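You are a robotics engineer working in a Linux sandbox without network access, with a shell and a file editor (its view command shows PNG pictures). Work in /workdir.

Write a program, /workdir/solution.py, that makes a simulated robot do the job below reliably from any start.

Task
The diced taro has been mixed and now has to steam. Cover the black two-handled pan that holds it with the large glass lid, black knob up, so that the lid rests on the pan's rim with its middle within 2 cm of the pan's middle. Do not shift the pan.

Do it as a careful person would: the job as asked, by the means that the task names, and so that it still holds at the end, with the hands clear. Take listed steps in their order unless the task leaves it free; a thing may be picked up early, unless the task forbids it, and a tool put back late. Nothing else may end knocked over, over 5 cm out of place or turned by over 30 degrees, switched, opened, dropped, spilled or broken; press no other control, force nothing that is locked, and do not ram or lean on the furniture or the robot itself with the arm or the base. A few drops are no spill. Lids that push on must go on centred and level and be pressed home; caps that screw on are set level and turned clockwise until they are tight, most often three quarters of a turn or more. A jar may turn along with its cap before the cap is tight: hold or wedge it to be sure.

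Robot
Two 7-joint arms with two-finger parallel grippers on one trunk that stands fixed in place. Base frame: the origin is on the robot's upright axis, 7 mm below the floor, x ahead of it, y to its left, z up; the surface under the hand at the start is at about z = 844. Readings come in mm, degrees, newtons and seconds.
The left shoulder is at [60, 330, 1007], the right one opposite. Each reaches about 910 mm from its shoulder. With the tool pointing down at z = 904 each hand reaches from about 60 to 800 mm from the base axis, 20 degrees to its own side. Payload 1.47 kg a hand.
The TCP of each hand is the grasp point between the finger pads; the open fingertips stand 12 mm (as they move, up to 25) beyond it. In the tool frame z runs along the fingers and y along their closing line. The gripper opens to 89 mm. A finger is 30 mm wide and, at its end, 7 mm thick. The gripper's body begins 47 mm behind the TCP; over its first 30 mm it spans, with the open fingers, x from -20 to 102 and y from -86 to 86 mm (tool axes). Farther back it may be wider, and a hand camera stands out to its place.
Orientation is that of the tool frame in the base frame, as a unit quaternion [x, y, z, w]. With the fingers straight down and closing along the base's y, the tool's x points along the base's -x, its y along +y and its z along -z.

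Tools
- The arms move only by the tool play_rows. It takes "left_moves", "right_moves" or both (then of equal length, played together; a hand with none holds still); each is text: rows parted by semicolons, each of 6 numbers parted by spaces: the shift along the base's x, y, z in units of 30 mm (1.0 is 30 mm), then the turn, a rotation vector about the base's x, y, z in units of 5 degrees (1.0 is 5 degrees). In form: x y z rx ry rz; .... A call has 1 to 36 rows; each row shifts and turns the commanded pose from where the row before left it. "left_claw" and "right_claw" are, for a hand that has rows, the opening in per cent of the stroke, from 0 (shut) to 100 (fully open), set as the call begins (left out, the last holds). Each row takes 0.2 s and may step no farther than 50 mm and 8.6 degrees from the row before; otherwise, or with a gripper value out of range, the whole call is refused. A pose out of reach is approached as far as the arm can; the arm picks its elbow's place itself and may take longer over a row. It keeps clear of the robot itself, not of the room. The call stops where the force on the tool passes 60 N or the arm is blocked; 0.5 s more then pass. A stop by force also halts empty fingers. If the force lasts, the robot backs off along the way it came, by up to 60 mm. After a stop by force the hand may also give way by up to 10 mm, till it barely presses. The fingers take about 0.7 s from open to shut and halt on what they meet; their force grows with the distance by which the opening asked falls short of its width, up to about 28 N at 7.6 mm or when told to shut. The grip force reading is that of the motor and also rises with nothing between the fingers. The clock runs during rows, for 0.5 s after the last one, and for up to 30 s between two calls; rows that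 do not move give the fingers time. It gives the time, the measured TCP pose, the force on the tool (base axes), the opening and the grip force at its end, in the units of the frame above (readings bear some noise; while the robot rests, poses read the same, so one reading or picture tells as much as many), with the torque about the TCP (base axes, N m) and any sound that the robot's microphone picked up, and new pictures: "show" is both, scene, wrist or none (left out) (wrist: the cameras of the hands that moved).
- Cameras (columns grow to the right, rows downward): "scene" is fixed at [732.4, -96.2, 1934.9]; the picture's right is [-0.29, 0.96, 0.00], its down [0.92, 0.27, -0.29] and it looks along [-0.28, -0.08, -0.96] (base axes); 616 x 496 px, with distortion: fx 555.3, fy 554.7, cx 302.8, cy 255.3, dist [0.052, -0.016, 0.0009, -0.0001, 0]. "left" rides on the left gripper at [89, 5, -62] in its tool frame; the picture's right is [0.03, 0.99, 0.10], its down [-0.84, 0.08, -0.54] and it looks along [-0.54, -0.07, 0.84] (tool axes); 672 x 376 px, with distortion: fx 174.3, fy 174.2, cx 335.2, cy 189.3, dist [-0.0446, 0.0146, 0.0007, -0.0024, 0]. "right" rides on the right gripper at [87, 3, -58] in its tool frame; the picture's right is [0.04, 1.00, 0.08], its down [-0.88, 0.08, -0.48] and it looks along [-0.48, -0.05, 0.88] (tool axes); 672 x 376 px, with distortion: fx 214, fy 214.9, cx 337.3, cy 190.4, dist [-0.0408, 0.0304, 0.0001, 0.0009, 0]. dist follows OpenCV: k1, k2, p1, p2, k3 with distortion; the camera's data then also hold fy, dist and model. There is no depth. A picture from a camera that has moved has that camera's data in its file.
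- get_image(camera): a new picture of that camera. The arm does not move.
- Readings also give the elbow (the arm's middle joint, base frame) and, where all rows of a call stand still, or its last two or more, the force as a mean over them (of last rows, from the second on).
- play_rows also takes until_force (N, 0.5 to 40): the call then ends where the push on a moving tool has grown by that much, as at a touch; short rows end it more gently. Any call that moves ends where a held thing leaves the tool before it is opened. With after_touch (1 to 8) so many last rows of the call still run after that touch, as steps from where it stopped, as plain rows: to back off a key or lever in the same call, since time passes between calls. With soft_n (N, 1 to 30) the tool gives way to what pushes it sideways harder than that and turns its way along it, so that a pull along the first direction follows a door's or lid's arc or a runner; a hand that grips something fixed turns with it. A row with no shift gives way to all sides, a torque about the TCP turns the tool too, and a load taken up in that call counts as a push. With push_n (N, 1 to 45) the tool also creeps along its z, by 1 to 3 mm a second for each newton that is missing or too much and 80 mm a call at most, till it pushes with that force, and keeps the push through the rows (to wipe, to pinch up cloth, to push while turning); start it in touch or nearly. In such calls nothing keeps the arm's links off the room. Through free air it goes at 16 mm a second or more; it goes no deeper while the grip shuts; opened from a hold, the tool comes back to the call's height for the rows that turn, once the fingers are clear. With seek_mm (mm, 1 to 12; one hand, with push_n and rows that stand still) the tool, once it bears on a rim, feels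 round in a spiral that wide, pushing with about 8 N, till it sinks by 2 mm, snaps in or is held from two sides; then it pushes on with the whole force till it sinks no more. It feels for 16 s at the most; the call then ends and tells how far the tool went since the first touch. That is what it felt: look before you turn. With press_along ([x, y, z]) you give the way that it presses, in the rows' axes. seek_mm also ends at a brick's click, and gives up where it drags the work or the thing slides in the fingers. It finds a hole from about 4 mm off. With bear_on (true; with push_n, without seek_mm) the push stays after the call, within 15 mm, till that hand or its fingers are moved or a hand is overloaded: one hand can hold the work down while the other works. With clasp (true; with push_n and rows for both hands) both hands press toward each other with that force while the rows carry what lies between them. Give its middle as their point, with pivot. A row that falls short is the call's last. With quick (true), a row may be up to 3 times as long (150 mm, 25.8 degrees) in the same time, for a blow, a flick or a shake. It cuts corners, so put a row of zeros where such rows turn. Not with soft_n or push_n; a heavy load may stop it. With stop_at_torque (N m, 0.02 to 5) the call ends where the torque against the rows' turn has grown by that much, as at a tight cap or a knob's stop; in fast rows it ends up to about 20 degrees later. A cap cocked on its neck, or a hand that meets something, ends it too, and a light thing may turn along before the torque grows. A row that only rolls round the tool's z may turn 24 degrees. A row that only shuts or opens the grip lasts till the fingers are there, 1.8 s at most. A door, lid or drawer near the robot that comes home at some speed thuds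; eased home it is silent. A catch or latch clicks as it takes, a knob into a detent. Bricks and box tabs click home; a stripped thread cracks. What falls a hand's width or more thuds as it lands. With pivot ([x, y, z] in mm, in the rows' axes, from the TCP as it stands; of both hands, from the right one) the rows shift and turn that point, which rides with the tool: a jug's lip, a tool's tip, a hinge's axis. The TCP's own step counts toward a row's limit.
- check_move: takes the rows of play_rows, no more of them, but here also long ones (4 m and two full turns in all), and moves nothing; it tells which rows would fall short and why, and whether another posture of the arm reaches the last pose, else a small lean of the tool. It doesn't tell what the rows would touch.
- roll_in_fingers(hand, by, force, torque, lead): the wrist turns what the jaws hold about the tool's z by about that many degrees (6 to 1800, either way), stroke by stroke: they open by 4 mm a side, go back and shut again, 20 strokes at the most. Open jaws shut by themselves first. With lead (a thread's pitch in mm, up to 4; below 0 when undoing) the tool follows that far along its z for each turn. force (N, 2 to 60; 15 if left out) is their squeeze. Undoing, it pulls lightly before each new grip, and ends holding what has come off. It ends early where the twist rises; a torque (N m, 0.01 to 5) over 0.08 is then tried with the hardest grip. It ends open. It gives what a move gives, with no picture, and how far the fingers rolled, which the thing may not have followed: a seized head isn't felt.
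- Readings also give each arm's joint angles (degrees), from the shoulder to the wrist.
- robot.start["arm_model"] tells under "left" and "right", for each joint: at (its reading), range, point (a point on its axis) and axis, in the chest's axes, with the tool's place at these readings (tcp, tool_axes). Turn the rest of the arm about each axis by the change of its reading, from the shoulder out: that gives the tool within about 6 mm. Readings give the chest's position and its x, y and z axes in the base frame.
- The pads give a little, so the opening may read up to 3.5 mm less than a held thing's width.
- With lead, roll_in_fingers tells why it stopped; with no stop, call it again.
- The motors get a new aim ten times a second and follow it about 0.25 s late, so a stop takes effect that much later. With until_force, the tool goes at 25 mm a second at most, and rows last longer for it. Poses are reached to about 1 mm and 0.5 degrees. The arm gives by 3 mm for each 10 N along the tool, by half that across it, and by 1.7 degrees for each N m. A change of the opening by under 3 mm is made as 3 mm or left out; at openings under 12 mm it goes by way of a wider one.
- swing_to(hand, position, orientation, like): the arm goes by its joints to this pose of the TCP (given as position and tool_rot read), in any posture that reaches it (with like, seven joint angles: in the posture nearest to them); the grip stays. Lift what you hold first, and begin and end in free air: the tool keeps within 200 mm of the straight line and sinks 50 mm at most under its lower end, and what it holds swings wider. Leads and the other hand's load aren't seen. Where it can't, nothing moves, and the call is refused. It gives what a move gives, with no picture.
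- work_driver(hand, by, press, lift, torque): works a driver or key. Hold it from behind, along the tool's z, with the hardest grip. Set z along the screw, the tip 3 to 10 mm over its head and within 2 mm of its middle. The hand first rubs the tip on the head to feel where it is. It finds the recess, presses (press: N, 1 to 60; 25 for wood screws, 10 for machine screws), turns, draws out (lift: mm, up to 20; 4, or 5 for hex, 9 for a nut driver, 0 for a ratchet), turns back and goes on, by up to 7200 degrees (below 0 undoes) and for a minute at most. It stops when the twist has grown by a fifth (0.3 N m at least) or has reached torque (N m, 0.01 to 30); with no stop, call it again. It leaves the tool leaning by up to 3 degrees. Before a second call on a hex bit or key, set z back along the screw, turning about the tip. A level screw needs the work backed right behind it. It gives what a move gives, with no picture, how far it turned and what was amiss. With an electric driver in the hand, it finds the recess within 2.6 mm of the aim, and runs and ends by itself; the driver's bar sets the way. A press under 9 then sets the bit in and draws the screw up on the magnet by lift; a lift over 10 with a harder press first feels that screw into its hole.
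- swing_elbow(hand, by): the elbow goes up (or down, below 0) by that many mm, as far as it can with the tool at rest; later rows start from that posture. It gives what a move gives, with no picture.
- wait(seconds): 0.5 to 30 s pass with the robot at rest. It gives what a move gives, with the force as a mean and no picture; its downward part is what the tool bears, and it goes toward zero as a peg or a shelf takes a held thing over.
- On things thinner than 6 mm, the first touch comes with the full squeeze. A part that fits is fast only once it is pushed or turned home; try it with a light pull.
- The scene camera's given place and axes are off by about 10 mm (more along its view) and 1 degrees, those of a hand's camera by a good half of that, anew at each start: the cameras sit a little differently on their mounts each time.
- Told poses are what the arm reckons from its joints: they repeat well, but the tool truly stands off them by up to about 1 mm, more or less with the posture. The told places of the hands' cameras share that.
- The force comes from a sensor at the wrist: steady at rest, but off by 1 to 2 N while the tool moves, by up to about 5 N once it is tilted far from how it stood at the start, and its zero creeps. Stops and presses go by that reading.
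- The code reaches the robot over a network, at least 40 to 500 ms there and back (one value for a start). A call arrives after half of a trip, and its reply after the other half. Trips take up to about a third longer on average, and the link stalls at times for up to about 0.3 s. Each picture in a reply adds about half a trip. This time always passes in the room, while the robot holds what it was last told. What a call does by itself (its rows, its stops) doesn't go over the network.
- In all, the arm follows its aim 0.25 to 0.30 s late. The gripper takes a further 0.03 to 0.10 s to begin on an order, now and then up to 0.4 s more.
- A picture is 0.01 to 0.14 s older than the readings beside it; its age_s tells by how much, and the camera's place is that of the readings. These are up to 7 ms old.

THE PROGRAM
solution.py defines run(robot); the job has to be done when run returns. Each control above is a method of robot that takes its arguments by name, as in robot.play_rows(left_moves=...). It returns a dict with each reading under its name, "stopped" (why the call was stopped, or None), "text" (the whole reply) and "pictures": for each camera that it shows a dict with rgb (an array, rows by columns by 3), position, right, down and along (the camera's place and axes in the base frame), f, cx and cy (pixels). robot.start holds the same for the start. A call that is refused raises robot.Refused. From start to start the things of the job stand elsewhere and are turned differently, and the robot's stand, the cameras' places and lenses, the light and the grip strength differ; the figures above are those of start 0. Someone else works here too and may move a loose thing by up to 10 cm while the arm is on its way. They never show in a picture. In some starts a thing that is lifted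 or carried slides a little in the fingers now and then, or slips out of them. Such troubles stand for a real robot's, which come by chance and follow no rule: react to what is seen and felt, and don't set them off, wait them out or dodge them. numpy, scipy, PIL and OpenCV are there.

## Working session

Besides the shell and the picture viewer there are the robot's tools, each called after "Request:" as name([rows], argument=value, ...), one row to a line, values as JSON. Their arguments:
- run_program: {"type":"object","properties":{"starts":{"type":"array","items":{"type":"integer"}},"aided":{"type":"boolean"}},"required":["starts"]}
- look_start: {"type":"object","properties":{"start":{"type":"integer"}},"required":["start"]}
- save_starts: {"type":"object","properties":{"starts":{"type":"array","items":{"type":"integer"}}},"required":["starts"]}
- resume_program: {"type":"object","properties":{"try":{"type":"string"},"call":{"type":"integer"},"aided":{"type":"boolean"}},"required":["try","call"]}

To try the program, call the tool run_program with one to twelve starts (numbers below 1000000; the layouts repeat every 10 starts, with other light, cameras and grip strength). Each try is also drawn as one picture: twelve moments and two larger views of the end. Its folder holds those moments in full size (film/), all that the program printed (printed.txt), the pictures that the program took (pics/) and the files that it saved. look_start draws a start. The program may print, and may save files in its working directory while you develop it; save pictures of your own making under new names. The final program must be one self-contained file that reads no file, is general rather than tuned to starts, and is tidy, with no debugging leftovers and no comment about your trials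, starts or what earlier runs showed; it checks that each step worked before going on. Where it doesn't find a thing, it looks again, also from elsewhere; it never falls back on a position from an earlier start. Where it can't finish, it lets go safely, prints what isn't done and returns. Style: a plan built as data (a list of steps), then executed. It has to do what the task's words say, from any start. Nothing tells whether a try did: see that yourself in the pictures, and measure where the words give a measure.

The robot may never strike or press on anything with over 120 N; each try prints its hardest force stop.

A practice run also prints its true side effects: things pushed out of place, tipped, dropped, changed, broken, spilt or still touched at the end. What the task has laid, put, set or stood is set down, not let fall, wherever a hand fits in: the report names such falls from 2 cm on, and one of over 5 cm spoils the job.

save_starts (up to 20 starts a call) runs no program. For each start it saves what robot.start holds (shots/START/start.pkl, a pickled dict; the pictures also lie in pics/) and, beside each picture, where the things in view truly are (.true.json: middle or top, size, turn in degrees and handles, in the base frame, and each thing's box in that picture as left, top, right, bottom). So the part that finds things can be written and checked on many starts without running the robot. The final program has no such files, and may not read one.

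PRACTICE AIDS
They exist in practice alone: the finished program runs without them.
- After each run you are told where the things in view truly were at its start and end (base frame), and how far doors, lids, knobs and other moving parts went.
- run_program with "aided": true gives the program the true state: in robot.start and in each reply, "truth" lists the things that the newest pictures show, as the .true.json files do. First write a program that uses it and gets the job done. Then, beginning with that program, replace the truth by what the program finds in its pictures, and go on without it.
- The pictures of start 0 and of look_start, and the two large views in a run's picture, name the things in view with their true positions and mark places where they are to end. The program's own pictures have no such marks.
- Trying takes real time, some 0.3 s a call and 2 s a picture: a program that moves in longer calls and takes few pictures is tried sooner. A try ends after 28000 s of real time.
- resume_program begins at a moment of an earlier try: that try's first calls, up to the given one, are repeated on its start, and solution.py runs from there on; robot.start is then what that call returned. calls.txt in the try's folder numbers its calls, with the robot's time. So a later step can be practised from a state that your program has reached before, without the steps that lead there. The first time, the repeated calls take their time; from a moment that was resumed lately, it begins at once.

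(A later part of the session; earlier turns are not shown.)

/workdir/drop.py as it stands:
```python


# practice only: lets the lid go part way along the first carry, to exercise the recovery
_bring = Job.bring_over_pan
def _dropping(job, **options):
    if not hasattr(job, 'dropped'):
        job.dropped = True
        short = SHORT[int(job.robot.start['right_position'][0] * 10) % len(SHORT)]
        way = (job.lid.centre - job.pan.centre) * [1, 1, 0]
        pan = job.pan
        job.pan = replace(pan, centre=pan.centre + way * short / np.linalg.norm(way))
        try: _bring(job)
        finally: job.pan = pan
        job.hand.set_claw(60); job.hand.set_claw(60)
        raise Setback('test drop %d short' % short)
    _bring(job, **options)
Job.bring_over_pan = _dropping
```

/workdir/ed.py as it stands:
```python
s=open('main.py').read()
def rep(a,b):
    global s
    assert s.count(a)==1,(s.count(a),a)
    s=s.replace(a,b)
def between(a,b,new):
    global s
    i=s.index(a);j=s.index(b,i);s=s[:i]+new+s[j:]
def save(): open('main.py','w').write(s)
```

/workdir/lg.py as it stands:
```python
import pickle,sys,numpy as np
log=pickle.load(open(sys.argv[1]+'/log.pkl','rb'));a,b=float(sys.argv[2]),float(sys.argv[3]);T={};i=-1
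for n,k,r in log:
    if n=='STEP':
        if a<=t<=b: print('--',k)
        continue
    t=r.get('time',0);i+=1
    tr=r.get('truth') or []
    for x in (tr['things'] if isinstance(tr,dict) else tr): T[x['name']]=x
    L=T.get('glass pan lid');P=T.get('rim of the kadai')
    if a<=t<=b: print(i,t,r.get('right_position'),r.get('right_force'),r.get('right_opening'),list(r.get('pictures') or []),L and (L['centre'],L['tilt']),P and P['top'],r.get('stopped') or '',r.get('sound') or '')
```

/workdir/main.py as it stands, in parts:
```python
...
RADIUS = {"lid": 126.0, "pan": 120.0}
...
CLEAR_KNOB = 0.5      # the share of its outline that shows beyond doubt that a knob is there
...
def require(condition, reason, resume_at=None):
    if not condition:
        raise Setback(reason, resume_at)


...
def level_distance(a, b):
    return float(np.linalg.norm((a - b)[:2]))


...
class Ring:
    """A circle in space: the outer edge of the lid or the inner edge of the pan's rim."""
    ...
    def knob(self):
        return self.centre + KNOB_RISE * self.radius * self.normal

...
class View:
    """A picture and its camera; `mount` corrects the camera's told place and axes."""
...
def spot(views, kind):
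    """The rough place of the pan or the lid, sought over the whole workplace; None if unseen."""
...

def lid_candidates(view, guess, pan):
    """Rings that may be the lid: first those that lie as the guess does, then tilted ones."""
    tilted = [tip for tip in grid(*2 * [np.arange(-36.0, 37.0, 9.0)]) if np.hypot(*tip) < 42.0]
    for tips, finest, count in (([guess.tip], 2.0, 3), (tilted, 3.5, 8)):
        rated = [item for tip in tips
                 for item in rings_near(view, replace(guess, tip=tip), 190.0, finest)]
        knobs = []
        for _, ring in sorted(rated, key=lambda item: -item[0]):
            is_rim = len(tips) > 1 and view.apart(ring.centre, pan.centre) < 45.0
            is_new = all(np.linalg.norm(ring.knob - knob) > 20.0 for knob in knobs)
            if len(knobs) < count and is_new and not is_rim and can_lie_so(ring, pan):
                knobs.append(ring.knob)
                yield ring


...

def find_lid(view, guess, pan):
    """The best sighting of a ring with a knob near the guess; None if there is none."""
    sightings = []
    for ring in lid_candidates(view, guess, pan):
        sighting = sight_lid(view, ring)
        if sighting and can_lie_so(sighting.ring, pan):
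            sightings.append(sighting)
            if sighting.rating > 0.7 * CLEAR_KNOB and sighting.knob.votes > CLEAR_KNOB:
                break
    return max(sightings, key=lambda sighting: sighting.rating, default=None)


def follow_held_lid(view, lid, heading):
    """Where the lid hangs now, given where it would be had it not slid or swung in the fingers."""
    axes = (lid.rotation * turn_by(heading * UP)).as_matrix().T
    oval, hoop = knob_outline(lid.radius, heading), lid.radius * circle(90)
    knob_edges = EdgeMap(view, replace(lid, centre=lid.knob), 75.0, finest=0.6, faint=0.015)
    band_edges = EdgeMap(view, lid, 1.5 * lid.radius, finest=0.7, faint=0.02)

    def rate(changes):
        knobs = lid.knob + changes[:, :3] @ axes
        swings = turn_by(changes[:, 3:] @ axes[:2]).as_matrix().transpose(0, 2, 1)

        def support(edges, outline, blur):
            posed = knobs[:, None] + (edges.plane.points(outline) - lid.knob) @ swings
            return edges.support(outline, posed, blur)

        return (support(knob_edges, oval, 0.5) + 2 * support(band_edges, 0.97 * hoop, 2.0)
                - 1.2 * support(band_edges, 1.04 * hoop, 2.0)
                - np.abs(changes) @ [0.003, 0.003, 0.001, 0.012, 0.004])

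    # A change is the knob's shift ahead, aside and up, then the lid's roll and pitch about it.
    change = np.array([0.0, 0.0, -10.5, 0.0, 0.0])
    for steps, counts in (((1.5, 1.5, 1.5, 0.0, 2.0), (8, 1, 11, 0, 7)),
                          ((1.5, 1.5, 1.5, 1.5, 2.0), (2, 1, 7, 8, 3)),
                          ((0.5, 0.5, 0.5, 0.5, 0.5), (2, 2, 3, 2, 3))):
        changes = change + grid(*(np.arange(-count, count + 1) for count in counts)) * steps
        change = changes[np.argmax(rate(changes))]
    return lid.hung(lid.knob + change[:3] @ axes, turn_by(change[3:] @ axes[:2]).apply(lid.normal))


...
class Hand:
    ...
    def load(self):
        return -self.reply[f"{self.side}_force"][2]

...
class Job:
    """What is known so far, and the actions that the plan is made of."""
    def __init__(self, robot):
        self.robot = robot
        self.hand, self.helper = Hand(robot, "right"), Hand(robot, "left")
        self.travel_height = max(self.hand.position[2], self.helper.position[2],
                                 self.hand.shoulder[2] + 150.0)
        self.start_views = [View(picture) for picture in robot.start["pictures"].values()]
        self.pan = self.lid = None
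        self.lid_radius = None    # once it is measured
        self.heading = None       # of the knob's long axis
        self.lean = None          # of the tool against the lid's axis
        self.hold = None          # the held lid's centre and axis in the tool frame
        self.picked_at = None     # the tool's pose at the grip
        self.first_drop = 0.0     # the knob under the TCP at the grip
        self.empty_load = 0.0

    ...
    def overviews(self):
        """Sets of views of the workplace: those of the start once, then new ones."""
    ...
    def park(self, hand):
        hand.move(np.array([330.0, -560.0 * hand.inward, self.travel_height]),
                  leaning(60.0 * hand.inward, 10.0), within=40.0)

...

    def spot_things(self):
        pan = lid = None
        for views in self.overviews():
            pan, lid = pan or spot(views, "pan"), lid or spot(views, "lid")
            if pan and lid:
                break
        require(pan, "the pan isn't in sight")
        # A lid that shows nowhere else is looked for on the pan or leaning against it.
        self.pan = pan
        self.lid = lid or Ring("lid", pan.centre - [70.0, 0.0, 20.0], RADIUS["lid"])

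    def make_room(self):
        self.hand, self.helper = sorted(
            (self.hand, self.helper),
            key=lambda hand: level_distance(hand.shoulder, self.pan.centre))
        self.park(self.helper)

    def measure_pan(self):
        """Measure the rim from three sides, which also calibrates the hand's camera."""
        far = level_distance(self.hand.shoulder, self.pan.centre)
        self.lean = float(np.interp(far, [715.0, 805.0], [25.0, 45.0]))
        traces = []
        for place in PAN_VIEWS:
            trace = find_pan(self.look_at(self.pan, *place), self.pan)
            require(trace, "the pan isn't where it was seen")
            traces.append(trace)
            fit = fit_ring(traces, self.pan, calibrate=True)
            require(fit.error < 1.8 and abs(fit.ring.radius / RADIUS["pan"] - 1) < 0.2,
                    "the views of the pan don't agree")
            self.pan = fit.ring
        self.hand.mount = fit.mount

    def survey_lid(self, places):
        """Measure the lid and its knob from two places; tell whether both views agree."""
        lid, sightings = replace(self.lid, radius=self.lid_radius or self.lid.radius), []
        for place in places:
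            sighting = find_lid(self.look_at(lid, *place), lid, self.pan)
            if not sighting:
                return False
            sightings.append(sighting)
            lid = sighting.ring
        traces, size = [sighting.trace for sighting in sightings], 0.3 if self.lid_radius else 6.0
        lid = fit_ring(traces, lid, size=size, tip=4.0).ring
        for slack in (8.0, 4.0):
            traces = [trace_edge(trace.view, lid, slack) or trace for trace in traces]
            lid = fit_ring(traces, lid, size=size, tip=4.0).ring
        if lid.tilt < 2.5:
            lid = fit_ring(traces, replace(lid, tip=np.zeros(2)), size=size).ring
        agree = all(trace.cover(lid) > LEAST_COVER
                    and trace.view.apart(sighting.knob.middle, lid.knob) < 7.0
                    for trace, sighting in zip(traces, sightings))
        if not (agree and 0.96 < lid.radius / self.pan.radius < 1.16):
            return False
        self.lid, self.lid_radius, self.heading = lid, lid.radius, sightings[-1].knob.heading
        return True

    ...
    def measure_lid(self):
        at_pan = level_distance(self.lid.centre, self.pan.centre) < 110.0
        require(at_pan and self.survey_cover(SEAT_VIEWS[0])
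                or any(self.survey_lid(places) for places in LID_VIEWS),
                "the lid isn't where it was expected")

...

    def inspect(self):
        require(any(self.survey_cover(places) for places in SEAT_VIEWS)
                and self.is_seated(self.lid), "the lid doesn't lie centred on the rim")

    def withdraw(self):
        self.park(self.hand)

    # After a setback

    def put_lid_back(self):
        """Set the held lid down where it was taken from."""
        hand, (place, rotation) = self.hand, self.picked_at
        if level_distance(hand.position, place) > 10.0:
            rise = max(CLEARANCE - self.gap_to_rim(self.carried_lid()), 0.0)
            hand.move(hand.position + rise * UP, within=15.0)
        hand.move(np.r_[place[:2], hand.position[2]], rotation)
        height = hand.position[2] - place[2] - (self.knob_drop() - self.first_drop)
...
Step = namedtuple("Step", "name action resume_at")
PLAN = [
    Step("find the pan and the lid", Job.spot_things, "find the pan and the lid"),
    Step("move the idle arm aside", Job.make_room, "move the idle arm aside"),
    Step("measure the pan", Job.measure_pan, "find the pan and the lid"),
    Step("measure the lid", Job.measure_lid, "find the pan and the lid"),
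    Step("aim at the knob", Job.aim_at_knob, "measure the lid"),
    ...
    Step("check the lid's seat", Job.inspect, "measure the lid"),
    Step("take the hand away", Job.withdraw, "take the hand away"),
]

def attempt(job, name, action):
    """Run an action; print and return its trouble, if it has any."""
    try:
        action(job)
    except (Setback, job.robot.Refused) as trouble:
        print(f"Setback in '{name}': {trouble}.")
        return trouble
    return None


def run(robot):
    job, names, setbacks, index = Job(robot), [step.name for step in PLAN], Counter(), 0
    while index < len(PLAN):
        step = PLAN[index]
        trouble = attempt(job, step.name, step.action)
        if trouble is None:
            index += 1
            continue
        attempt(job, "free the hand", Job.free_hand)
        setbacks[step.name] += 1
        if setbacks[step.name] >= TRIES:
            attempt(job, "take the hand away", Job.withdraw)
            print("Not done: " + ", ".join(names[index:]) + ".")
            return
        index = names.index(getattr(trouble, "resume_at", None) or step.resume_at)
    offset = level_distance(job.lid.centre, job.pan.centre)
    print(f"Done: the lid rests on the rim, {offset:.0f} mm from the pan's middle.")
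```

Request:
run_program(starts=[0,1,2,6,7], aided=true)

```text
start 0: the program ran to its end; ended at 148 s after 50 calls; force stops 0; side effects: none; picture: runs/007_start0/film.png
truly, at the start (base frame, mm): glass pan lid middle [336.0, -26.0, 877.0], turned -78.0 degrees; rim of the kadai top [729.0, -227.0, 947.0], turned -172.0 degrees; front left burner knob middle [501.0, -49.0, 860.0], turned to 0.0 degrees (shut 0.0, open 180.0); back left burner knob middle [497.0, -131.0, 860.0], turned to 0.0 degrees (shut 0.0, open 180.0); back right burner knob middle [489.0, -293.0, 860.0], turned to 0.0 degrees (shut 0.0, open 180.0); large burner cap middle [640.0, 36.0, 856.0], turned -93.0 degrees; middle burner knob middle [493.0, -212.0, 860.0], turned to 0.0 degrees (shut 0.0, open 180.0); front right burner knob middle [484.0, -375.0, 860.0], turned to 0.0 degrees (shut 0.0, open 180.0)
truly, at the end (base frame, mm): glass pan lid middle [727.0, -226.0, 979.0], turned -171.0 degrees; trivet middle [357.0, 415.0, 853.0], turned -72.0 degrees; dish cloth middle [427.0, 675.0, 857.0], its own corners [[405.0, 703.0, 845.0], [361.0, 638.0, 858.0], [396.0, 577.0, 847.0], [505.0, 679.0, 845.0]], 37% lying open; front right burner knob middle [484.0, -375.0, 860.0], turned to 0.0 degrees (shut 0.0, open 180.0)
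truly, parts that move: front left burner knob turns from 0 (shut) to 180 (open) degrees: 0 at the start, 0 to 0 on the way, 0 at the end; back left burner knob turns from 0 (shut) to 180 (open) degrees: 0 at the start, 0 to 0 on the way, 0 at the end; back right burner knob turns from 0 (shut) to 180 (open) degrees: 0 at the start, 0 to 0 on the way, 0 at the end; middle burner knob turns from 0 (shut) to 180 (open) degrees: 0 at the start, 0 to 0 on the way, 0 at the end; front right burner knob turns from 0 (shut) to 180 (open) degrees: 0 at the start, 0 to 0 on the way, 0 at the end; glass hob cover turns from 0 (shut) to 93 (open) degrees: 87.1 at the start, 87.1 to 87.1 on the way, 87.1 at the end
Setback in 'lift the lid': the arm stopped in row 6 (right hand): the held thing left the tool; the commanded pose is now the measured one.
Setback in 'carry the lid over the pan': test drop 40 short.
Done: the lid rests on the rim, 2 mm from the pan's middle.

start 1: the program ran to its end; ended at 471 s after 122 calls; force stops 0; side effects: pan lid was dropped, not set down; picture: runs/007_start1/film.png
truly, at the start (base frame, mm): glass pan lid middle [366.0, 54.0, 840.0], turned -100.0 degrees; rim of the kadai top [729.0, -179.0, 908.0], turned 163.0 degrees; front left burner knob middle [516.0, 11.0, 824.0], turned to 0.0 degrees (shut 0.0, open 180.0); back left burner knob middle [510.0, -68.0, 824.0], turned to 0.0 degrees (shut 0.0, open 180.0); middle burner knob middle [505.0, -147.0, 824.0], turned to 0.0 degrees (shut 0.0, open 180.0); back right burner knob middle [499.0, -226.0, 824.0], turned to 0.0 degrees (shut 0.0, open 180.0); front right burner knob middle [493.0, -305.0, 824.0], turned to 0.0 degrees (shut 0.0, open 180.0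); large burner cap middle [654.0, 93.0, 820.0], turned -93.0 degrees; trivet middle [441.0, 412.0, 817.0], turned -126.0 degrees
truly, at the end (base frame, mm): glass pan lid middle [640.0, 3.0, 900.0], turned -142.0 degrees; rim of the kadai top [737.0, -181.0, 908.0], turned 158.0 degrees; trivet middle [441.0, 412.0, 817.0], turned -126.0 degrees; dish cloth middle [457.0, 716.0, 821.0], its own corners [[436.0, 744.0, 810.0], [392.0, 682.0, 822.0], [425.0, 622.0, 811.0], [533.0, 719.0, 810.0]], 37% lying open; wooden spatula middle [569.0, -625.0, 817.0], turned -10.0 degrees
truly, parts that move: front left burner knob turns from 0 (shut) to 180 (open) degrees: 0 at the start, 0 to 0.1 on the way, 0.1 at the end; back left burner knob turns from 0 (shut) to 180 (open) degrees: 0 at the start, 0 to 0.2 on the way, 0.2 at the end; middle burner knob turns from 0 (shut) to 180 (open) degrees: 0 at the start, 0 to 0.9 on the way, 0.9 at the end; back right burner knob turns from 0 (shut) to 180 (open) degrees: 0 at the start, 0 to 0 on the way, 0 at the end; front right burner knob turns from 0 (shut) to 180 (open) degrees: 0 at the start, 0 to 0 on the way, 0 at the end; glass hob cover turns from 0 (shut) to 93 (open) degrees: 87.2 at the start, 87.2 to 87.2 on the way, 87.2 at the end; oven door turns from 0 (shut) to 88 (open) degrees: -0 at the start, -0 to -0 on the way, -0 at the end
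Setback in 'aim at the knob': the lid has moved.
Setback in 'carry the lid over the pan': test drop 80 short.
Setback in 'measure the lid': the lid isn't where it was expected.
Setback in 'measure the lid': the lid isn't where it was expected.
Setback in 'measure the lid': the lid isn't where it was expected.
Setback in 'measure the lid': the lid isn't where it was expected.
Setback in 'measure the lid': the lid isn't where it was expected.
Not done: measure the lid, aim at the knob, straddle the knob, grip the knob, take the lid's weight, lift the lid, carry the lid over the pan, lower the lid onto the rim, let go, check the lid's seat, take the hand away.

start 2: the program ran to its end; ended at 163 s after 48 calls; force stops 0; side effects: none; picture: runs/007_start2/film.png
truly, at the start (base frame, mm): glass pan lid middle [352.0, 143.0, 875.0], turned 97.0 degrees; rim of the kadai top [756.0, -130.0, 945.0], turned -92.0 degrees; middle burner knob middle [520.0, -118.0, 858.0], turned to 0.0 degrees (shut 0.0, open 180.0); back right burner knob middle [516.0, -199.0, 858.0], turned to 0.0 degrees (shut 0.0, open 180.0); back left burner knob middle [525.0, -37.0, 858.0], turned to 0.0 degrees (shut 0.0, open 180.0); front right burner knob middle [511.0, -280.0, 858.0], turned to 0.0 degrees (shut 0.0, open 180.0); front left burner knob middle [530.0, 45.0, 858.0], turned to 0.0 degrees (shut 0.0, open 180.0); trivet middle [441.0, 453.0, 852.0], turned -33.0 degrees; large burner cap middle [669.0, 129.0, 855.0], turned -93.0 degrees
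truly, at the end (base frame, mm): glass pan lid middle [732.0, -129.0, 977.0], turned 16.0 degrees; rim of the kadai top [731.0, -131.0, 945.0], turned -95.0 degrees; trivet middle [441.0, 453.0, 852.0], turned -33.0 degrees; dish cloth middle [460.0, 767.0, 856.0], its own corners [[438.0, 796.0, 844.0], [394.0, 732.0, 857.0], [428.0, 670.0, 845.0], [538.0, 771.0, 844.0]], 37% lying open; wooden spatula middle [566.0, -604.0, 851.0], turned -8.0 degrees; steel cup of turmeric middle [556.0, -723.0, 861.0], turned -93.0 degrees
truly, parts that move: middle burner knob turns from 0 (shut) to 180 (open) degrees: 0 at the start, 0 to 0 on the way, 0 at the end; back right burner knob turns from 0 (shut) to 180 (open) degrees: 0 at the start, 0 to 0 on the way, 0 at the end; back left burner knob turns from 0 (shut) to 180 (open) degrees: 0 at the start, 0 to 0 on the way, 0 at the end; front right burner knob turns from 0 (shut) to 180 (open) degrees: 0 at the start, 0 to 0 on the way, 0 at the end; front left burner knob turns from 0 (shut) to 180 (open) degrees: 0 at the start, 0 to 0.2 on the way, 0.2 at the end; glass hob cover turns from 0 (shut) to 93 (open) degrees: 90.8 at the start, 90.8 to 90.8 on the way, 90.8 at the end
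Setback in 'carry the lid over the pan': test drop 190 short.
Setback in 'straddle the knob': the fingers stopped short of the glass.
Done: the lid rests on the rim, 1 mm from the pan's middle.

start 6: the program ran to its end; ended at 343 s after 105 calls; force stops 0; side effects: none; picture: runs/007_start6/film.png
truly, at the start (base frame, mm): glass pan lid middle [372.0, 92.0, 883.0], turned -22.0 degrees; rim of the kadai top [773.0, -160.0, 954.0], turned -91.0 degrees; back right burner knob middle [528.0, -219.0, 866.0], turned to 0.0 degrees (shut 0.0, open 180.0); middle burner knob middle [536.0, -137.0, 866.0], turned to 0.0 degrees (shut 0.0, open 180.0); front right burner knob middle [520.0, -301.0, 866.0], turned to 0.0 degrees (shut 0.0, open 180.0); back left burner knob middle [544.0, -55.0, 866.0], turned to 0.0 degrees (shut 0.0, open 180.0); front left burner knob middle [552.0, 28.0, 866.0], turned to 0.0 degrees (shut 0.0, open 180.0)
truly, at the end (base frame, mm): glass pan lid middle [715.0, -153.0, 985.0], turned 15.0 degrees; trivet middle [502.0, 518.0, 859.0], turned -106.0 degrees; dish cloth middle [508.0, 763.0, 863.0], its own corners [[488.0, 793.0, 851.0], [441.0, 730.0, 864.0], [473.0, 666.0, 852.0], [588.0, 764.0, 851.0]], 37% lying open
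truly, parts that move: back right burner knob turns from 0 (shut) to 180 (open) degrees: 0 at the start, 0 to 0 on the way, 0 at the end; middle burner knob turns from 0 (shut) to 180 (open) degrees: 0 at the start, 0 to 0 on the way, 0 at the end; front right burner knob turns from 0 (shut) to 180 (open) degrees: 0 at the start, 0 to 0 on the way, 0 at the end; back left burner knob turns from 0 (shut) to 180 (open) degrees: 0 at the start, 0 to 0.1 on the way, 0.1 at the end; front left burner knob turns from 0 (shut) to 180 (open) degrees: 0 at the start, 0 to 0 on the way, 0 at the end; glass hob cover turns from 0 (shut) to 93 (open) degrees: 86.9 at the start, 86.9 to 86.9 on the way, 86.9 at the end
Setback in 'carry the lid over the pan': test drop 130 short.
Setback in 'check the lid's seat': the lid doesn't lie centred on the rim.
Setback in 'check the lid's seat': the lid doesn't lie centred on the rim.
Setback in 'check the lid's seat': the lid doesn't lie centred on the rim.
Setback in 'check the lid's seat': the lid doesn't lie centred on the rim.
Setback in 'check the lid's seat': the lid doesn't lie centred on the rim.
Not done: check the lid's seat, take the hand away.

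start 7: the program ran to its end; ended at 199 s after 60 calls; force stops 0; side effects: none; picture: runs/007_start7/film.png
truly, at the start (base frame, mm): glass pan lid middle [335.0, -11.0, 867.0], turned 157.0 degrees; rim of the kadai top [737.0, -77.0, 937.0], turned -140.0 degrees; front left burner knob middle [486.0, 83.0, 850.0], turned to 0.0 degrees (shut 0.0, open 180.0); back left burner knob middle [491.0, 2.0, 850.0], turned to 0.0 degrees (shut 0.0, open 180.0); middle burner knob middle [495.0, -80.0, 850.0], turned to 0.0 degrees (shut 0.0, open 180.0); back right burner knob middle [499.0, -161.0, 850.0], turned to 0.0 degrees (shut 0.0, open 180.0); front right burner knob middle [503.0, -243.0, 850.0], turned to 0.0 degrees (shut 0.0, open 180.0); large burner cap middle [610.0, 183.0, 846.0], turned -87.0 degrees; black kadai pan middle [737.0, -77.0, 911.0], turned -140.0 degrees; left pan support middle [726.0, 193.0, 852.0], turned -87.0 degrees
truly, at the end (base frame, mm): glass pan lid middle [738.0, -77.0, 969.0], turned -161.0 degrees; rim of the kadai top [738.0, -78.0, 937.0], turned -140.0 degrees; trivet middle [347.0, 483.0, 843.0], turned -33.0 degrees; dish cloth middle [337.0, 797.0, 847.0], its own corners [[312.0, 823.0, 835.0], [275.0, 754.0, 848.0], [316.0, 696.0, 837.0], [414.0, 809.0, 835.0]], 37% lying open; steel cup of turmeric middle [597.0, -680.0, 852.0], turned -87.0 degrees; wooden spatula middle [627.0, -545.0, 843.0], turned 0.0 degrees; steel serving bowl middle [549.0, 797.0, 871.0], turned -87.0 degrees
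truly, parts that move: front left burner knob turns from 0 (shut) to 180 (open) degrees: 0 at the start, 0 to 0 on the way, 0 at the end; back left burner knob turns from 0 (shut) to 180 (open) degrees: 0 at the start, 0 to 0 on the way, 0 at the end; middle burner knob turns from 0 (shut) to 180 (open) degrees: 0 at the start, 0 to 0 on the way, 0 at the end; back right burner knob turns from 0 (shut) to 180 (open) degrees: 0 at the start, 0 to 0 on the way, 0 at the end; front right burner knob turns from 0 (shut) to 180 (open) degrees: 0 at the start, 0 to 0 on the way, 0 at the end; glass hob cover turns from 0 (shut) to 93 (open) degrees: 87.3 at the start, 87.3 to 87.3 on the way, 87.3 at the end
Setback in 'carry the lid over the pan': test drop 80 short.
Setback in 'measure the lid': the lid isn't where it was expected.
Done: the lid rests on the rim, 1 mm from the pan's middle.
```

```bash
cd /workdir && for s in 1 2 6 7; do echo == $s; sed -n '/^carry/,$p' runs/007_start$s/notes.txt | grep -v '^move the' | sed -E 's/\.[0-9]([] ,])/\1/g' | head -$([ $s = 1 ] && echo 8 || ([ $s = 7 ] && echo 6 || echo 13)); done; sed -n '3,8p' runs/007_start1/notes.txt| sed -E 's/\.[0-9]([] ,])/\1/g'
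```

```text
== 1
carry the  t64 lid[353 -35 973 123 0] h80 pan[729 -178 918 118 0] tcp[654, -150, 1019] op53 F-0 ([640, 3, 900], -142, 26)
measure th t93 lid[580 -121 858 123 0] h80 pan[729 -178 918 118 0] tcp[626, -22, 1032] op89 F0 ([640, 3, 900], -142, 26)
find the p t143 lid[662 -183 893 126 0] h80 pan[732 -183 913 120 0] tcp[330, -560, 1185] op89 F-0 ([640, 3, 900], -142, 26)
measure th t167 lid[662 -183 893 126 0] h80 pan[737 -181 918 118 0] tcp[684, -199, 1032] op89 F-0 ([640, 3, 900], -142, 26)
measure th t183 lid[662 -183 893 126 0] h80 pan[737 -181 918 118 0] tcp[500, -173, 1130] op89 F0 ([640, 3, 900], -142, 26)
find the p t233 lid[663 -182 893 126 0] h80 pan[733 -182 913 120 0] tcp[330, -560, 1185] op89 F0 ([640, 3, 900], -142, 26)
measure th t257 lid[663 -182 893 126 0] h80 pan[737 -181 917 118 0] tcp[685, -200, 1032] op89 F0 ([640, 3, 900], -142, 26)
measure th t279 lid[663 -182 893 126 0] h80 pan[737 -181 917 118 0] tcp[735, -114, 1033] op89 F0 ([640, 3, 900], -142, 26)
== 2
carry the  t67 lid[354 144 1017 128 0] h98 pan[754 -130 962 119 0] tcp[595, -23, 1062] op54 F-0 ([516, -5, 934], 29, 32)
measure th t86 lid[523 -14 921 128 31] h24 pan[754 -130 962 119 0] tcp[460, -68, 1077] op89 F-0 ([516, -5, 934], 29, 32)
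aim at the t90 lid[520 -10 919 128 31] h26 pan[754 -130 962 119 0] tcp[478, 30, 1017] op64 F-0 ([516, -5, 934], 29, 32)
straddle t t98 lid[520 -10 919 128 31] h26 pan[754 -130 962 119 0] tcp[510, -1, 943] op64 F-0 ([509, -22, 914], 23, 20)
measure th t115 lid[500 -33 897 128 17] h18 pan[754 -130 962 119 0] tcp[437, -85, 1068] op89 F-0 ([496, -27, 913], 18, 19)
aim at the t119 lid[499 -29 896 128 17] h16 pan[754 -130 962 119 0] tcp[470, -10, 1007] op64 F-0 ([496, -27, 913], 18, 19)
straddle t t128 lid[499 -29 896 128 17] h16 pan[754 -130 962 119 0] tcp[487, -23, 941] op64 F-0 ([496, -27, 912], 18, 19)
grip the k t130 lid[498 -31 896 128 18] h16 pan[754 -130 962 119 0] tcp[486, -22, 941] op39 F-1 ([496, -28, 912], 18, 19)
take the l t133 lid[499 -32 911 128 18] h16 pan[754 -130 962 119 0] tcp[486, -23, 955] op39 F3 ([496, -28, 926], 18, 19)
lift the l t136 lid[487 -23 1016 128 0] h16 pan[754 -130 962 119 0] tcp[487, -23, 1063] op39 F4 ([489, -23, 1032], 16, 1)
carry the  t142 lid[731 -131 1018 128 1] h16 pan[730 -131 962 119 0] tcp[730, -130, 1065] op39 F5 ([732, -130, 1035], 16, 1)
lower the  t148 lid[730 -130 963 128 0] h16 pan[730 -131 962 119 0] tcp[730, -129, 1010] op39 F3 ([732, -129, 979], 16, 1)
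let go     t153 lid[730 -130 963 128 0] h16 pan[730 -131 962 119 0] tcp[730, -130, 1080] op76 F-0 ([732, -129, 977], 16, 0)
== 6
carry the  t68 lid[373 91 1020 129 0] h-22 pan[773 -160 966 124 0] tcp[661, -91, 1067] op54 F-0 ([478, -131, 924], 23, 21)
measure th t84 lid[487 -131 908 129 20] h21 pan[773 -160 966 124 0] tcp[438, -159, 1064] op88 F-0 ([478, -131, 924], 23, 21)
aim at the t89 lid[484 -130 907 129 20] h21 pan[773 -160 966 124 0] tcp[444, -131, 1015] op64 F-0 ([478, -131, 924], 23, 21)
straddle t t99 lid[484 -130 907 129 20] h21 pan[773 -160 966 124 0] tcp[469, -131, 950] op64 F-1 ([481, -132, 922], 23, 20)
grip the k t102 lid[487 -130 907 129 19] h21 pan[773 -160 966 124 0] tcp[469, -131, 950] op40 F-0 ([481, -131, 922], 23, 20)
take the l t105 lid[488 -130 922 129 19] h21 pan[773 -160 966 124 0] tcp[469, -131, 966] op40 F4 ([481, -131, 937], 23, 20)
lift the l t109 lid[472 -129 1017 129 0] h21 pan[773 -160 966 124 0] tcp[469, -130, 1066] op40 F4 ([471, -130, 1034], 21, 0)
carry the  t116 lid[730 -154 1021 129 0] h21 pan[733 -155 966 124 0] tcp[727, -154, 1069] op40 F4 ([729, -154, 1038], 15, 0)
lower the  t123 lid[732 -155 970 129 0] h21 pan[733 -155 966 124 0] tcp[730, -155, 1018] op40 F1 ([731, -155, 987], 15, 0)
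let go     t129 lid[732 -155 970 129 0] h21 pan[733 -155 966 124 0] tcp[730, -156, 1087] op76 F-1 ([717, -154, 985], 15, 5)
check the  t134 lid[715 -153 969 129 0] h15 pan[733 -155 966 124 0] tcp[672, -140, 1099] op88 F-1 ([717, -154, 985], 15, 5)
measure th t139 lid[715 -153 969 129 0] h15 pan[733 -155 966 124 0] tcp[672, -140, 1099] op88 F-0 ([717, -154, 985], 15, 5)
aim at the t143 lid[715 -153 969 129 0] h16 pan[733 -155 966 124 0] tcp[715, -154, 1084] op64 F-0 ([717, -154, 985], 15, 5)
== 7
carry the  t58 lid[334 -10 996 127 1] h-24 pan[737 -77 940 122 0] tcp[658, -65, 1051] op53 F-0 ([729, -86, 973], -159, 4)
measure th t82 lid[579 -51 880 127 0] h-24 pan[737 -77 940 122 0] tcp[419, -76, 1119] op89 F-0 ([729, -86, 973], -159, 4)
find the p t132 lid[664 -77 928 126 0] h-24 pan[734 -77 948 120 0] tcp[329, -559, 1166] op89 F-0 ([729, -86, 973], -159, 4)
measure th t156 lid[664 -77 928 126 0] h-24 pan[738 -78 940 122 0] tcp[673, -107, 1069] op89 F-0 ([729, -86, 973], -159, 4)
measure th t159 lid[730 -85 943 127 0] h24 pan[738 -78 940 122 0] tcp[670, -70, 1076] op89 F-0 ([729, -86, 973], -159, 4)
aim at the t162 lid[729 -85 943 127 0] h22 pan[738 -78 940 122 0] tcp[728, -85, 1058] op64 F-0 ([729, -86, 973], -159, 4)
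measure th t24 lid[368 57 783 126 0] hNone pan[729 -178 918 118 0] tcp[677, -197, 1032] op89 F0 ([366, 54, 840], -100, 0)
measure th t29 lid[366 53 822 123 0] h81 pan[729 -178 918 118 0] tcp[335, 8, 964] op89 F-0 ([366, 54, 840], -100, 0)
aim at the t32 lid[366 53 822 123 0] h81 pan[729 -178 918 118 0] tcp[366, 52, 935] op89 F0 ([352, -37, 840], -100, 0)
measure th t36 lid[352 -37 822 123 0] h78 pan[729 -178 918 118 0] tcp[318, -80, 970] op89 F-0 ([352, -37, 840], -100, 0)
aim at the t41 lid[353 -35 822 123 0] h80 pan[729 -178 918 118 0] tcp[352, -37, 935] op64 F-0 ([352, -37, 840], -100, 0)
straddle t t49 lid[353 -35 822 123 0] h80 pan[729 -178 918 118 0] tcp[353, -37, 869] op64 F0 ([352, -37, 840], -100, 0)
```

```bash
cd /workdir && python3 - <<'E'
exec(open('ed.py').read())
rep('def lid_candidates(view, guess, pan):','def lid_candidates(view, guess, pan, reach):')
rep('replace(guess, tip=tip), 190.0, finest)','replace(guess, tip=tip), reach, finest)')
rep('def find_lid(view, guess, pan):','def find_lid(view, guess, pan, reach=190.0):')
rep('in lid_candidates(view, guess, pan):','in lid_candidates(view, guess, pan, reach):')
rep('''def follow_held_lid(''','''def spot_lid_at_pan(views, pan):
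    """The rough place of a lid that lies on the pan or leans against it; None if unseen."""
    guess = Ring("lid", pan.centre - [60.0, 0.0, 40.0], RADIUS["lid"])
    sightings = filter(None, (find_lid(view, guess, pan, reach=300.0) for view in views))
    best = max(sightings, key=lambda sighting: sighting.rating, default=None)
    return best.ring if best and best.knob.votes > CLEAR_KNOB else None


def follow_held_lid(''')
between('    def spot_things(','    def make_room(','''    def spot_things(self):
        pan = lid = None
        for views in self.overviews():
            pan = pan or spot(views, "pan")
            lid = lid or spot(views, "lid") or pan and spot_lid_at_pan(views, pan)
            if pan and lid:
                break
        require(pan, "the pan isn't in sight")
        require(lid, "the lid isn't in sight")
        self.pan, self.lid = pan, lid

''')
rep('self.pan.centre) < 110.0','self.pan.centre) < 190.0')
save()
E
cat > t13.py <<'E'
# overview pictures with a leaning lid
import glob,pickle,sys,time,numpy as np
from main import *
np.set_printoptions(precision=0,suppress=True,linewidth=200)
for f in sys.argv[1:]:
    print(f[5:-8]);pics=[];T={};c=0
    for n,k,r in pickle.load(open(f,'rb'))[1:]:
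        if n!='STEP':
            tr=r.get('truth') or []
            for x in (tr['things'] if isinstance(tr,dict) else tr): T[x['name']]=x
            pics+=list((r.get('pictures') or {}).values());continue
        if k.startswith('find') and pics and c<1:
            c+=1;L=T['glass pan lid']
            for i in range(1,len(pics),2):
                vs=[View(p) for p in [pics[0]]+pics[i:i+2]];pan=spot(vs,'pan');a=spot(vs,'lid');t0=time.time();b=pan and spot_lid_at_pan(vs,pan)
                print('  ',L['tilt'],pan and pan.centre,*[x and x.centre+28*x.normal-L['centre'] for x in (a,b)],'%.0fs'%(time.time()-t0))
        pics=[]
E
python3 t13.py runs/007_start{1,7}/log.pkl runs/006_start{1,2}/log.pkl; python3 lg.py runs/007_start1 64 94;  python3 lg.py runs/007_start1 258 280
```

```text
007_start1
   26 [ 732. -187.  909.] None [-3. -4. -2.] 7s
   26 [ 720. -188.  903.] None [-6. -5.  2.] 7s
   26 [ 741. -176.  910.] None [-6. -4. -2.] 7s
007_start7
   4 [734. -78. 948.] None [-10.   4.  20.] 8s
   4 [733. -79. 943.] None [-12.  13.   9.] 7s
   4 [737. -76. 940.] None [-0.  3. 11.] 8s
006_start1
   32 [ 738. -177.  909.] None [-5. -4. -2.] 7s
   32 [ 714. -186.  903.] None [-22.  -4.  -8.] 8s
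   32 [ 734. -173.  912.] None [-5. -5.  2.] 8s
006_start2
   25 [ 755. -118.  963.] [ 38. -40. -55.] [19. -6. 23.] 4s
20 64.4 [653.7, -149.5, 1019.3] [0.4, 0.0, 0.1] 52.9 [] ([640.0, 3.0, 900.0], 26) [737.0, -181.0, 908.0]  
-- carry the lid over the pan
21 66.2 [653.7, -149.6, 1019.3] [0.3, -0.1, 0.0] 0.0 [] ([640.0, 3.0, 900.0], 26) [737.0, -181.0, 908.0]  
22 68.2 [653.7, -149.5, 1019.3] [0.3, -0.2, 0.1] 75.1 [] ([640.0, 3.0, 900.0], 26) [737.0, -181.0, 908.0]  
23 70.3 [653.5, -149.8, 1089.0] [0.2, -0.3, -0.1] 75.1 [] ([640.0, 3.0, 900.0], 26) [737.0, -181.0, 908.0]  
24 72.7 [538.9, -273.9, 1074.5] [0.4, -0.1, 0.1] 88.7 ['right'] ([640.0, 3.0, 900.0], 26) [737.0, -181.0, 908.0]  
25 77.7 [425.8, -113.4, 1074.8] [0.4, -0.5, -0.2] 88.7 ['right'] ([640.0, 3.0, 900.0], 26) [737.0, -181.0, 908.0]  
26 84.7 [418.2, -132.8, 1094.1] [0.1, -0.1, -0.3] 88.7 ['right'] ([640.0, 3.0, 900.0], 26) [737.0, -181.0, 908.0]  
27 92.9 [625.6, -22.5, 1032.4] [0.2, -0.4, -0.1] 88.7 ['right'] ([640.0, 3.0, 900.0], 26) [737.0, -181.0, 908.0]  
-- measure the lid
70 258.7 [698.2, -257.7, 1062.7] [0.1, -0.2, -0.6] 88.7 ['right'] ([640.0, 3.0, 900.0], 26) [737.0, -181.0, 908.0]  
71 260.8 [600.6, -327.8, 1110.3] [0.3, 0.1, -0.2] 88.7 ['right'] ([640.0, 3.0, 900.0], 26) [737.0, -181.0, 908.0]  
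72 265.6 [512.8, -151.8, 1109.7] [0.4, -0.8, -0.3] 88.7 ['right'] ([640.0, 3.0, 900.0], 26) [737.0, -181.0, 908.0]  
73 272.4 [500.8, -171.4, 1128.9] [0.1, -0.2, -0.6] 88.7 ['right'] ([640.0, 3.0, 900.0], 26) [737.0, -181.0, 908.0]  
74 279.1 [734.9, -113.8, 1033.2] [0.3, -0.1, -0.1] 88.7 ['right'] ([640.0, 3.0, 900.0], 26) [737.0, -181.0, 908.0]  
-- measure the lid
```

```bash
cd /workdir && python3 - <<'E'
exec(open('ed.py').read())
rep('''            lid = sighting.ring
        traces, size''','''            lid = sighting.ring
            if sighting.knob.votes > CLEAR_KNOB:
                self.lid = lid
        traces, size''')
rep('''        self.hand.mount = fit.mount
''','''        self.hand.mount = fit.mount
        self.pan_at_first = self.pan_at_first or self.pan
''')
rep('        self.pan = self.lid = None\n','        self.pan = self.pan_at_first = self.lid = None\n')
rep('''    # After a setback
''','''    def report(self):
        offset = level_distance(self.lid.centre, self.pan.centre)
        shift = level_distance(self.pan.centre, self.pan_at_first.centre)
        print(f"The lid rests on the rim, {offset:.0f} mm from the pan's middle.")
        if shift > 10.0:
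            print(f"Not done: keeping the pan in its place; it has shifted by {shift:.0f} mm.")

    # After a setback
''')
rep('''    Step("take the hand away", Job.withdraw, "take the hand away"),
''','''    Step("take the hand away", Job.withdraw, "take the hand away"),
''')
between('    offset = level_distance(job.lid.centre','from the pan\'s middle.")\n','@@')
rep('''@@from the pan's middle.")\n''','    job.report()\n')
rep('except (Setback, job.robot.Refused) as trouble:','except (Setback, job.robot.Refused, ValueError) as trouble:')
save()
E
cat > left.py <<'E'


# practice only: work with the left hand in some starts
_room = Job.make_room
def _left(job):
    if int(job.robot.start['right_position'][0] * 10) % 4 == 2:
        job.dropped = True
        job.hand, job.helper = sorted((job.hand, job.helper), key=lambda h: h.side)
        job.park(job.helper)
    else: _room(job)
PLAN[1] = PLAN[1]._replace(action=_left)
E
(cat main.py drop.py left.py; echo "SHORT=[105,80,130,230]"; cat wrap.py) > solution.py; python3 -c "import solution"; awk 'length>100' main.py; tail -32 main.py
```

```text
    Step("let go", Job.let_go, "measure the lid"),
    Step("check the lid's seat", Job.inspect, "measure the lid"),
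    Step("take the hand away", Job.withdraw, "take the hand away"),
]


def attempt(job, name, action):
    """Run an action; print and return its trouble, if it has any."""
    try:
        action(job)
    except (Setback, job.robot.Refused, ValueError) as trouble:
        print(f"Setback in '{name}': {trouble}.")
        return trouble
    return None


def run(robot):
    job, names, setbacks, index = Job(robot), [step.name for step in PLAN], Counter(), 0
    while index < len(PLAN):
        step = PLAN[index]
        trouble = attempt(job, step.name, step.action)
        if trouble is None:
            index += 1
            continue
        attempt(job, "free the hand", Job.free_hand)
        setbacks[step.name] += 1
        if setbacks[step.name] >= TRIES:
            attempt(job, "take the hand away", Job.withdraw)
            print("Not done: " + ", ".join(names[index:]) + ".")
            return
        index = names.index(getattr(trouble, "resume_at", None) or step.resume_at)
    job.report()
```

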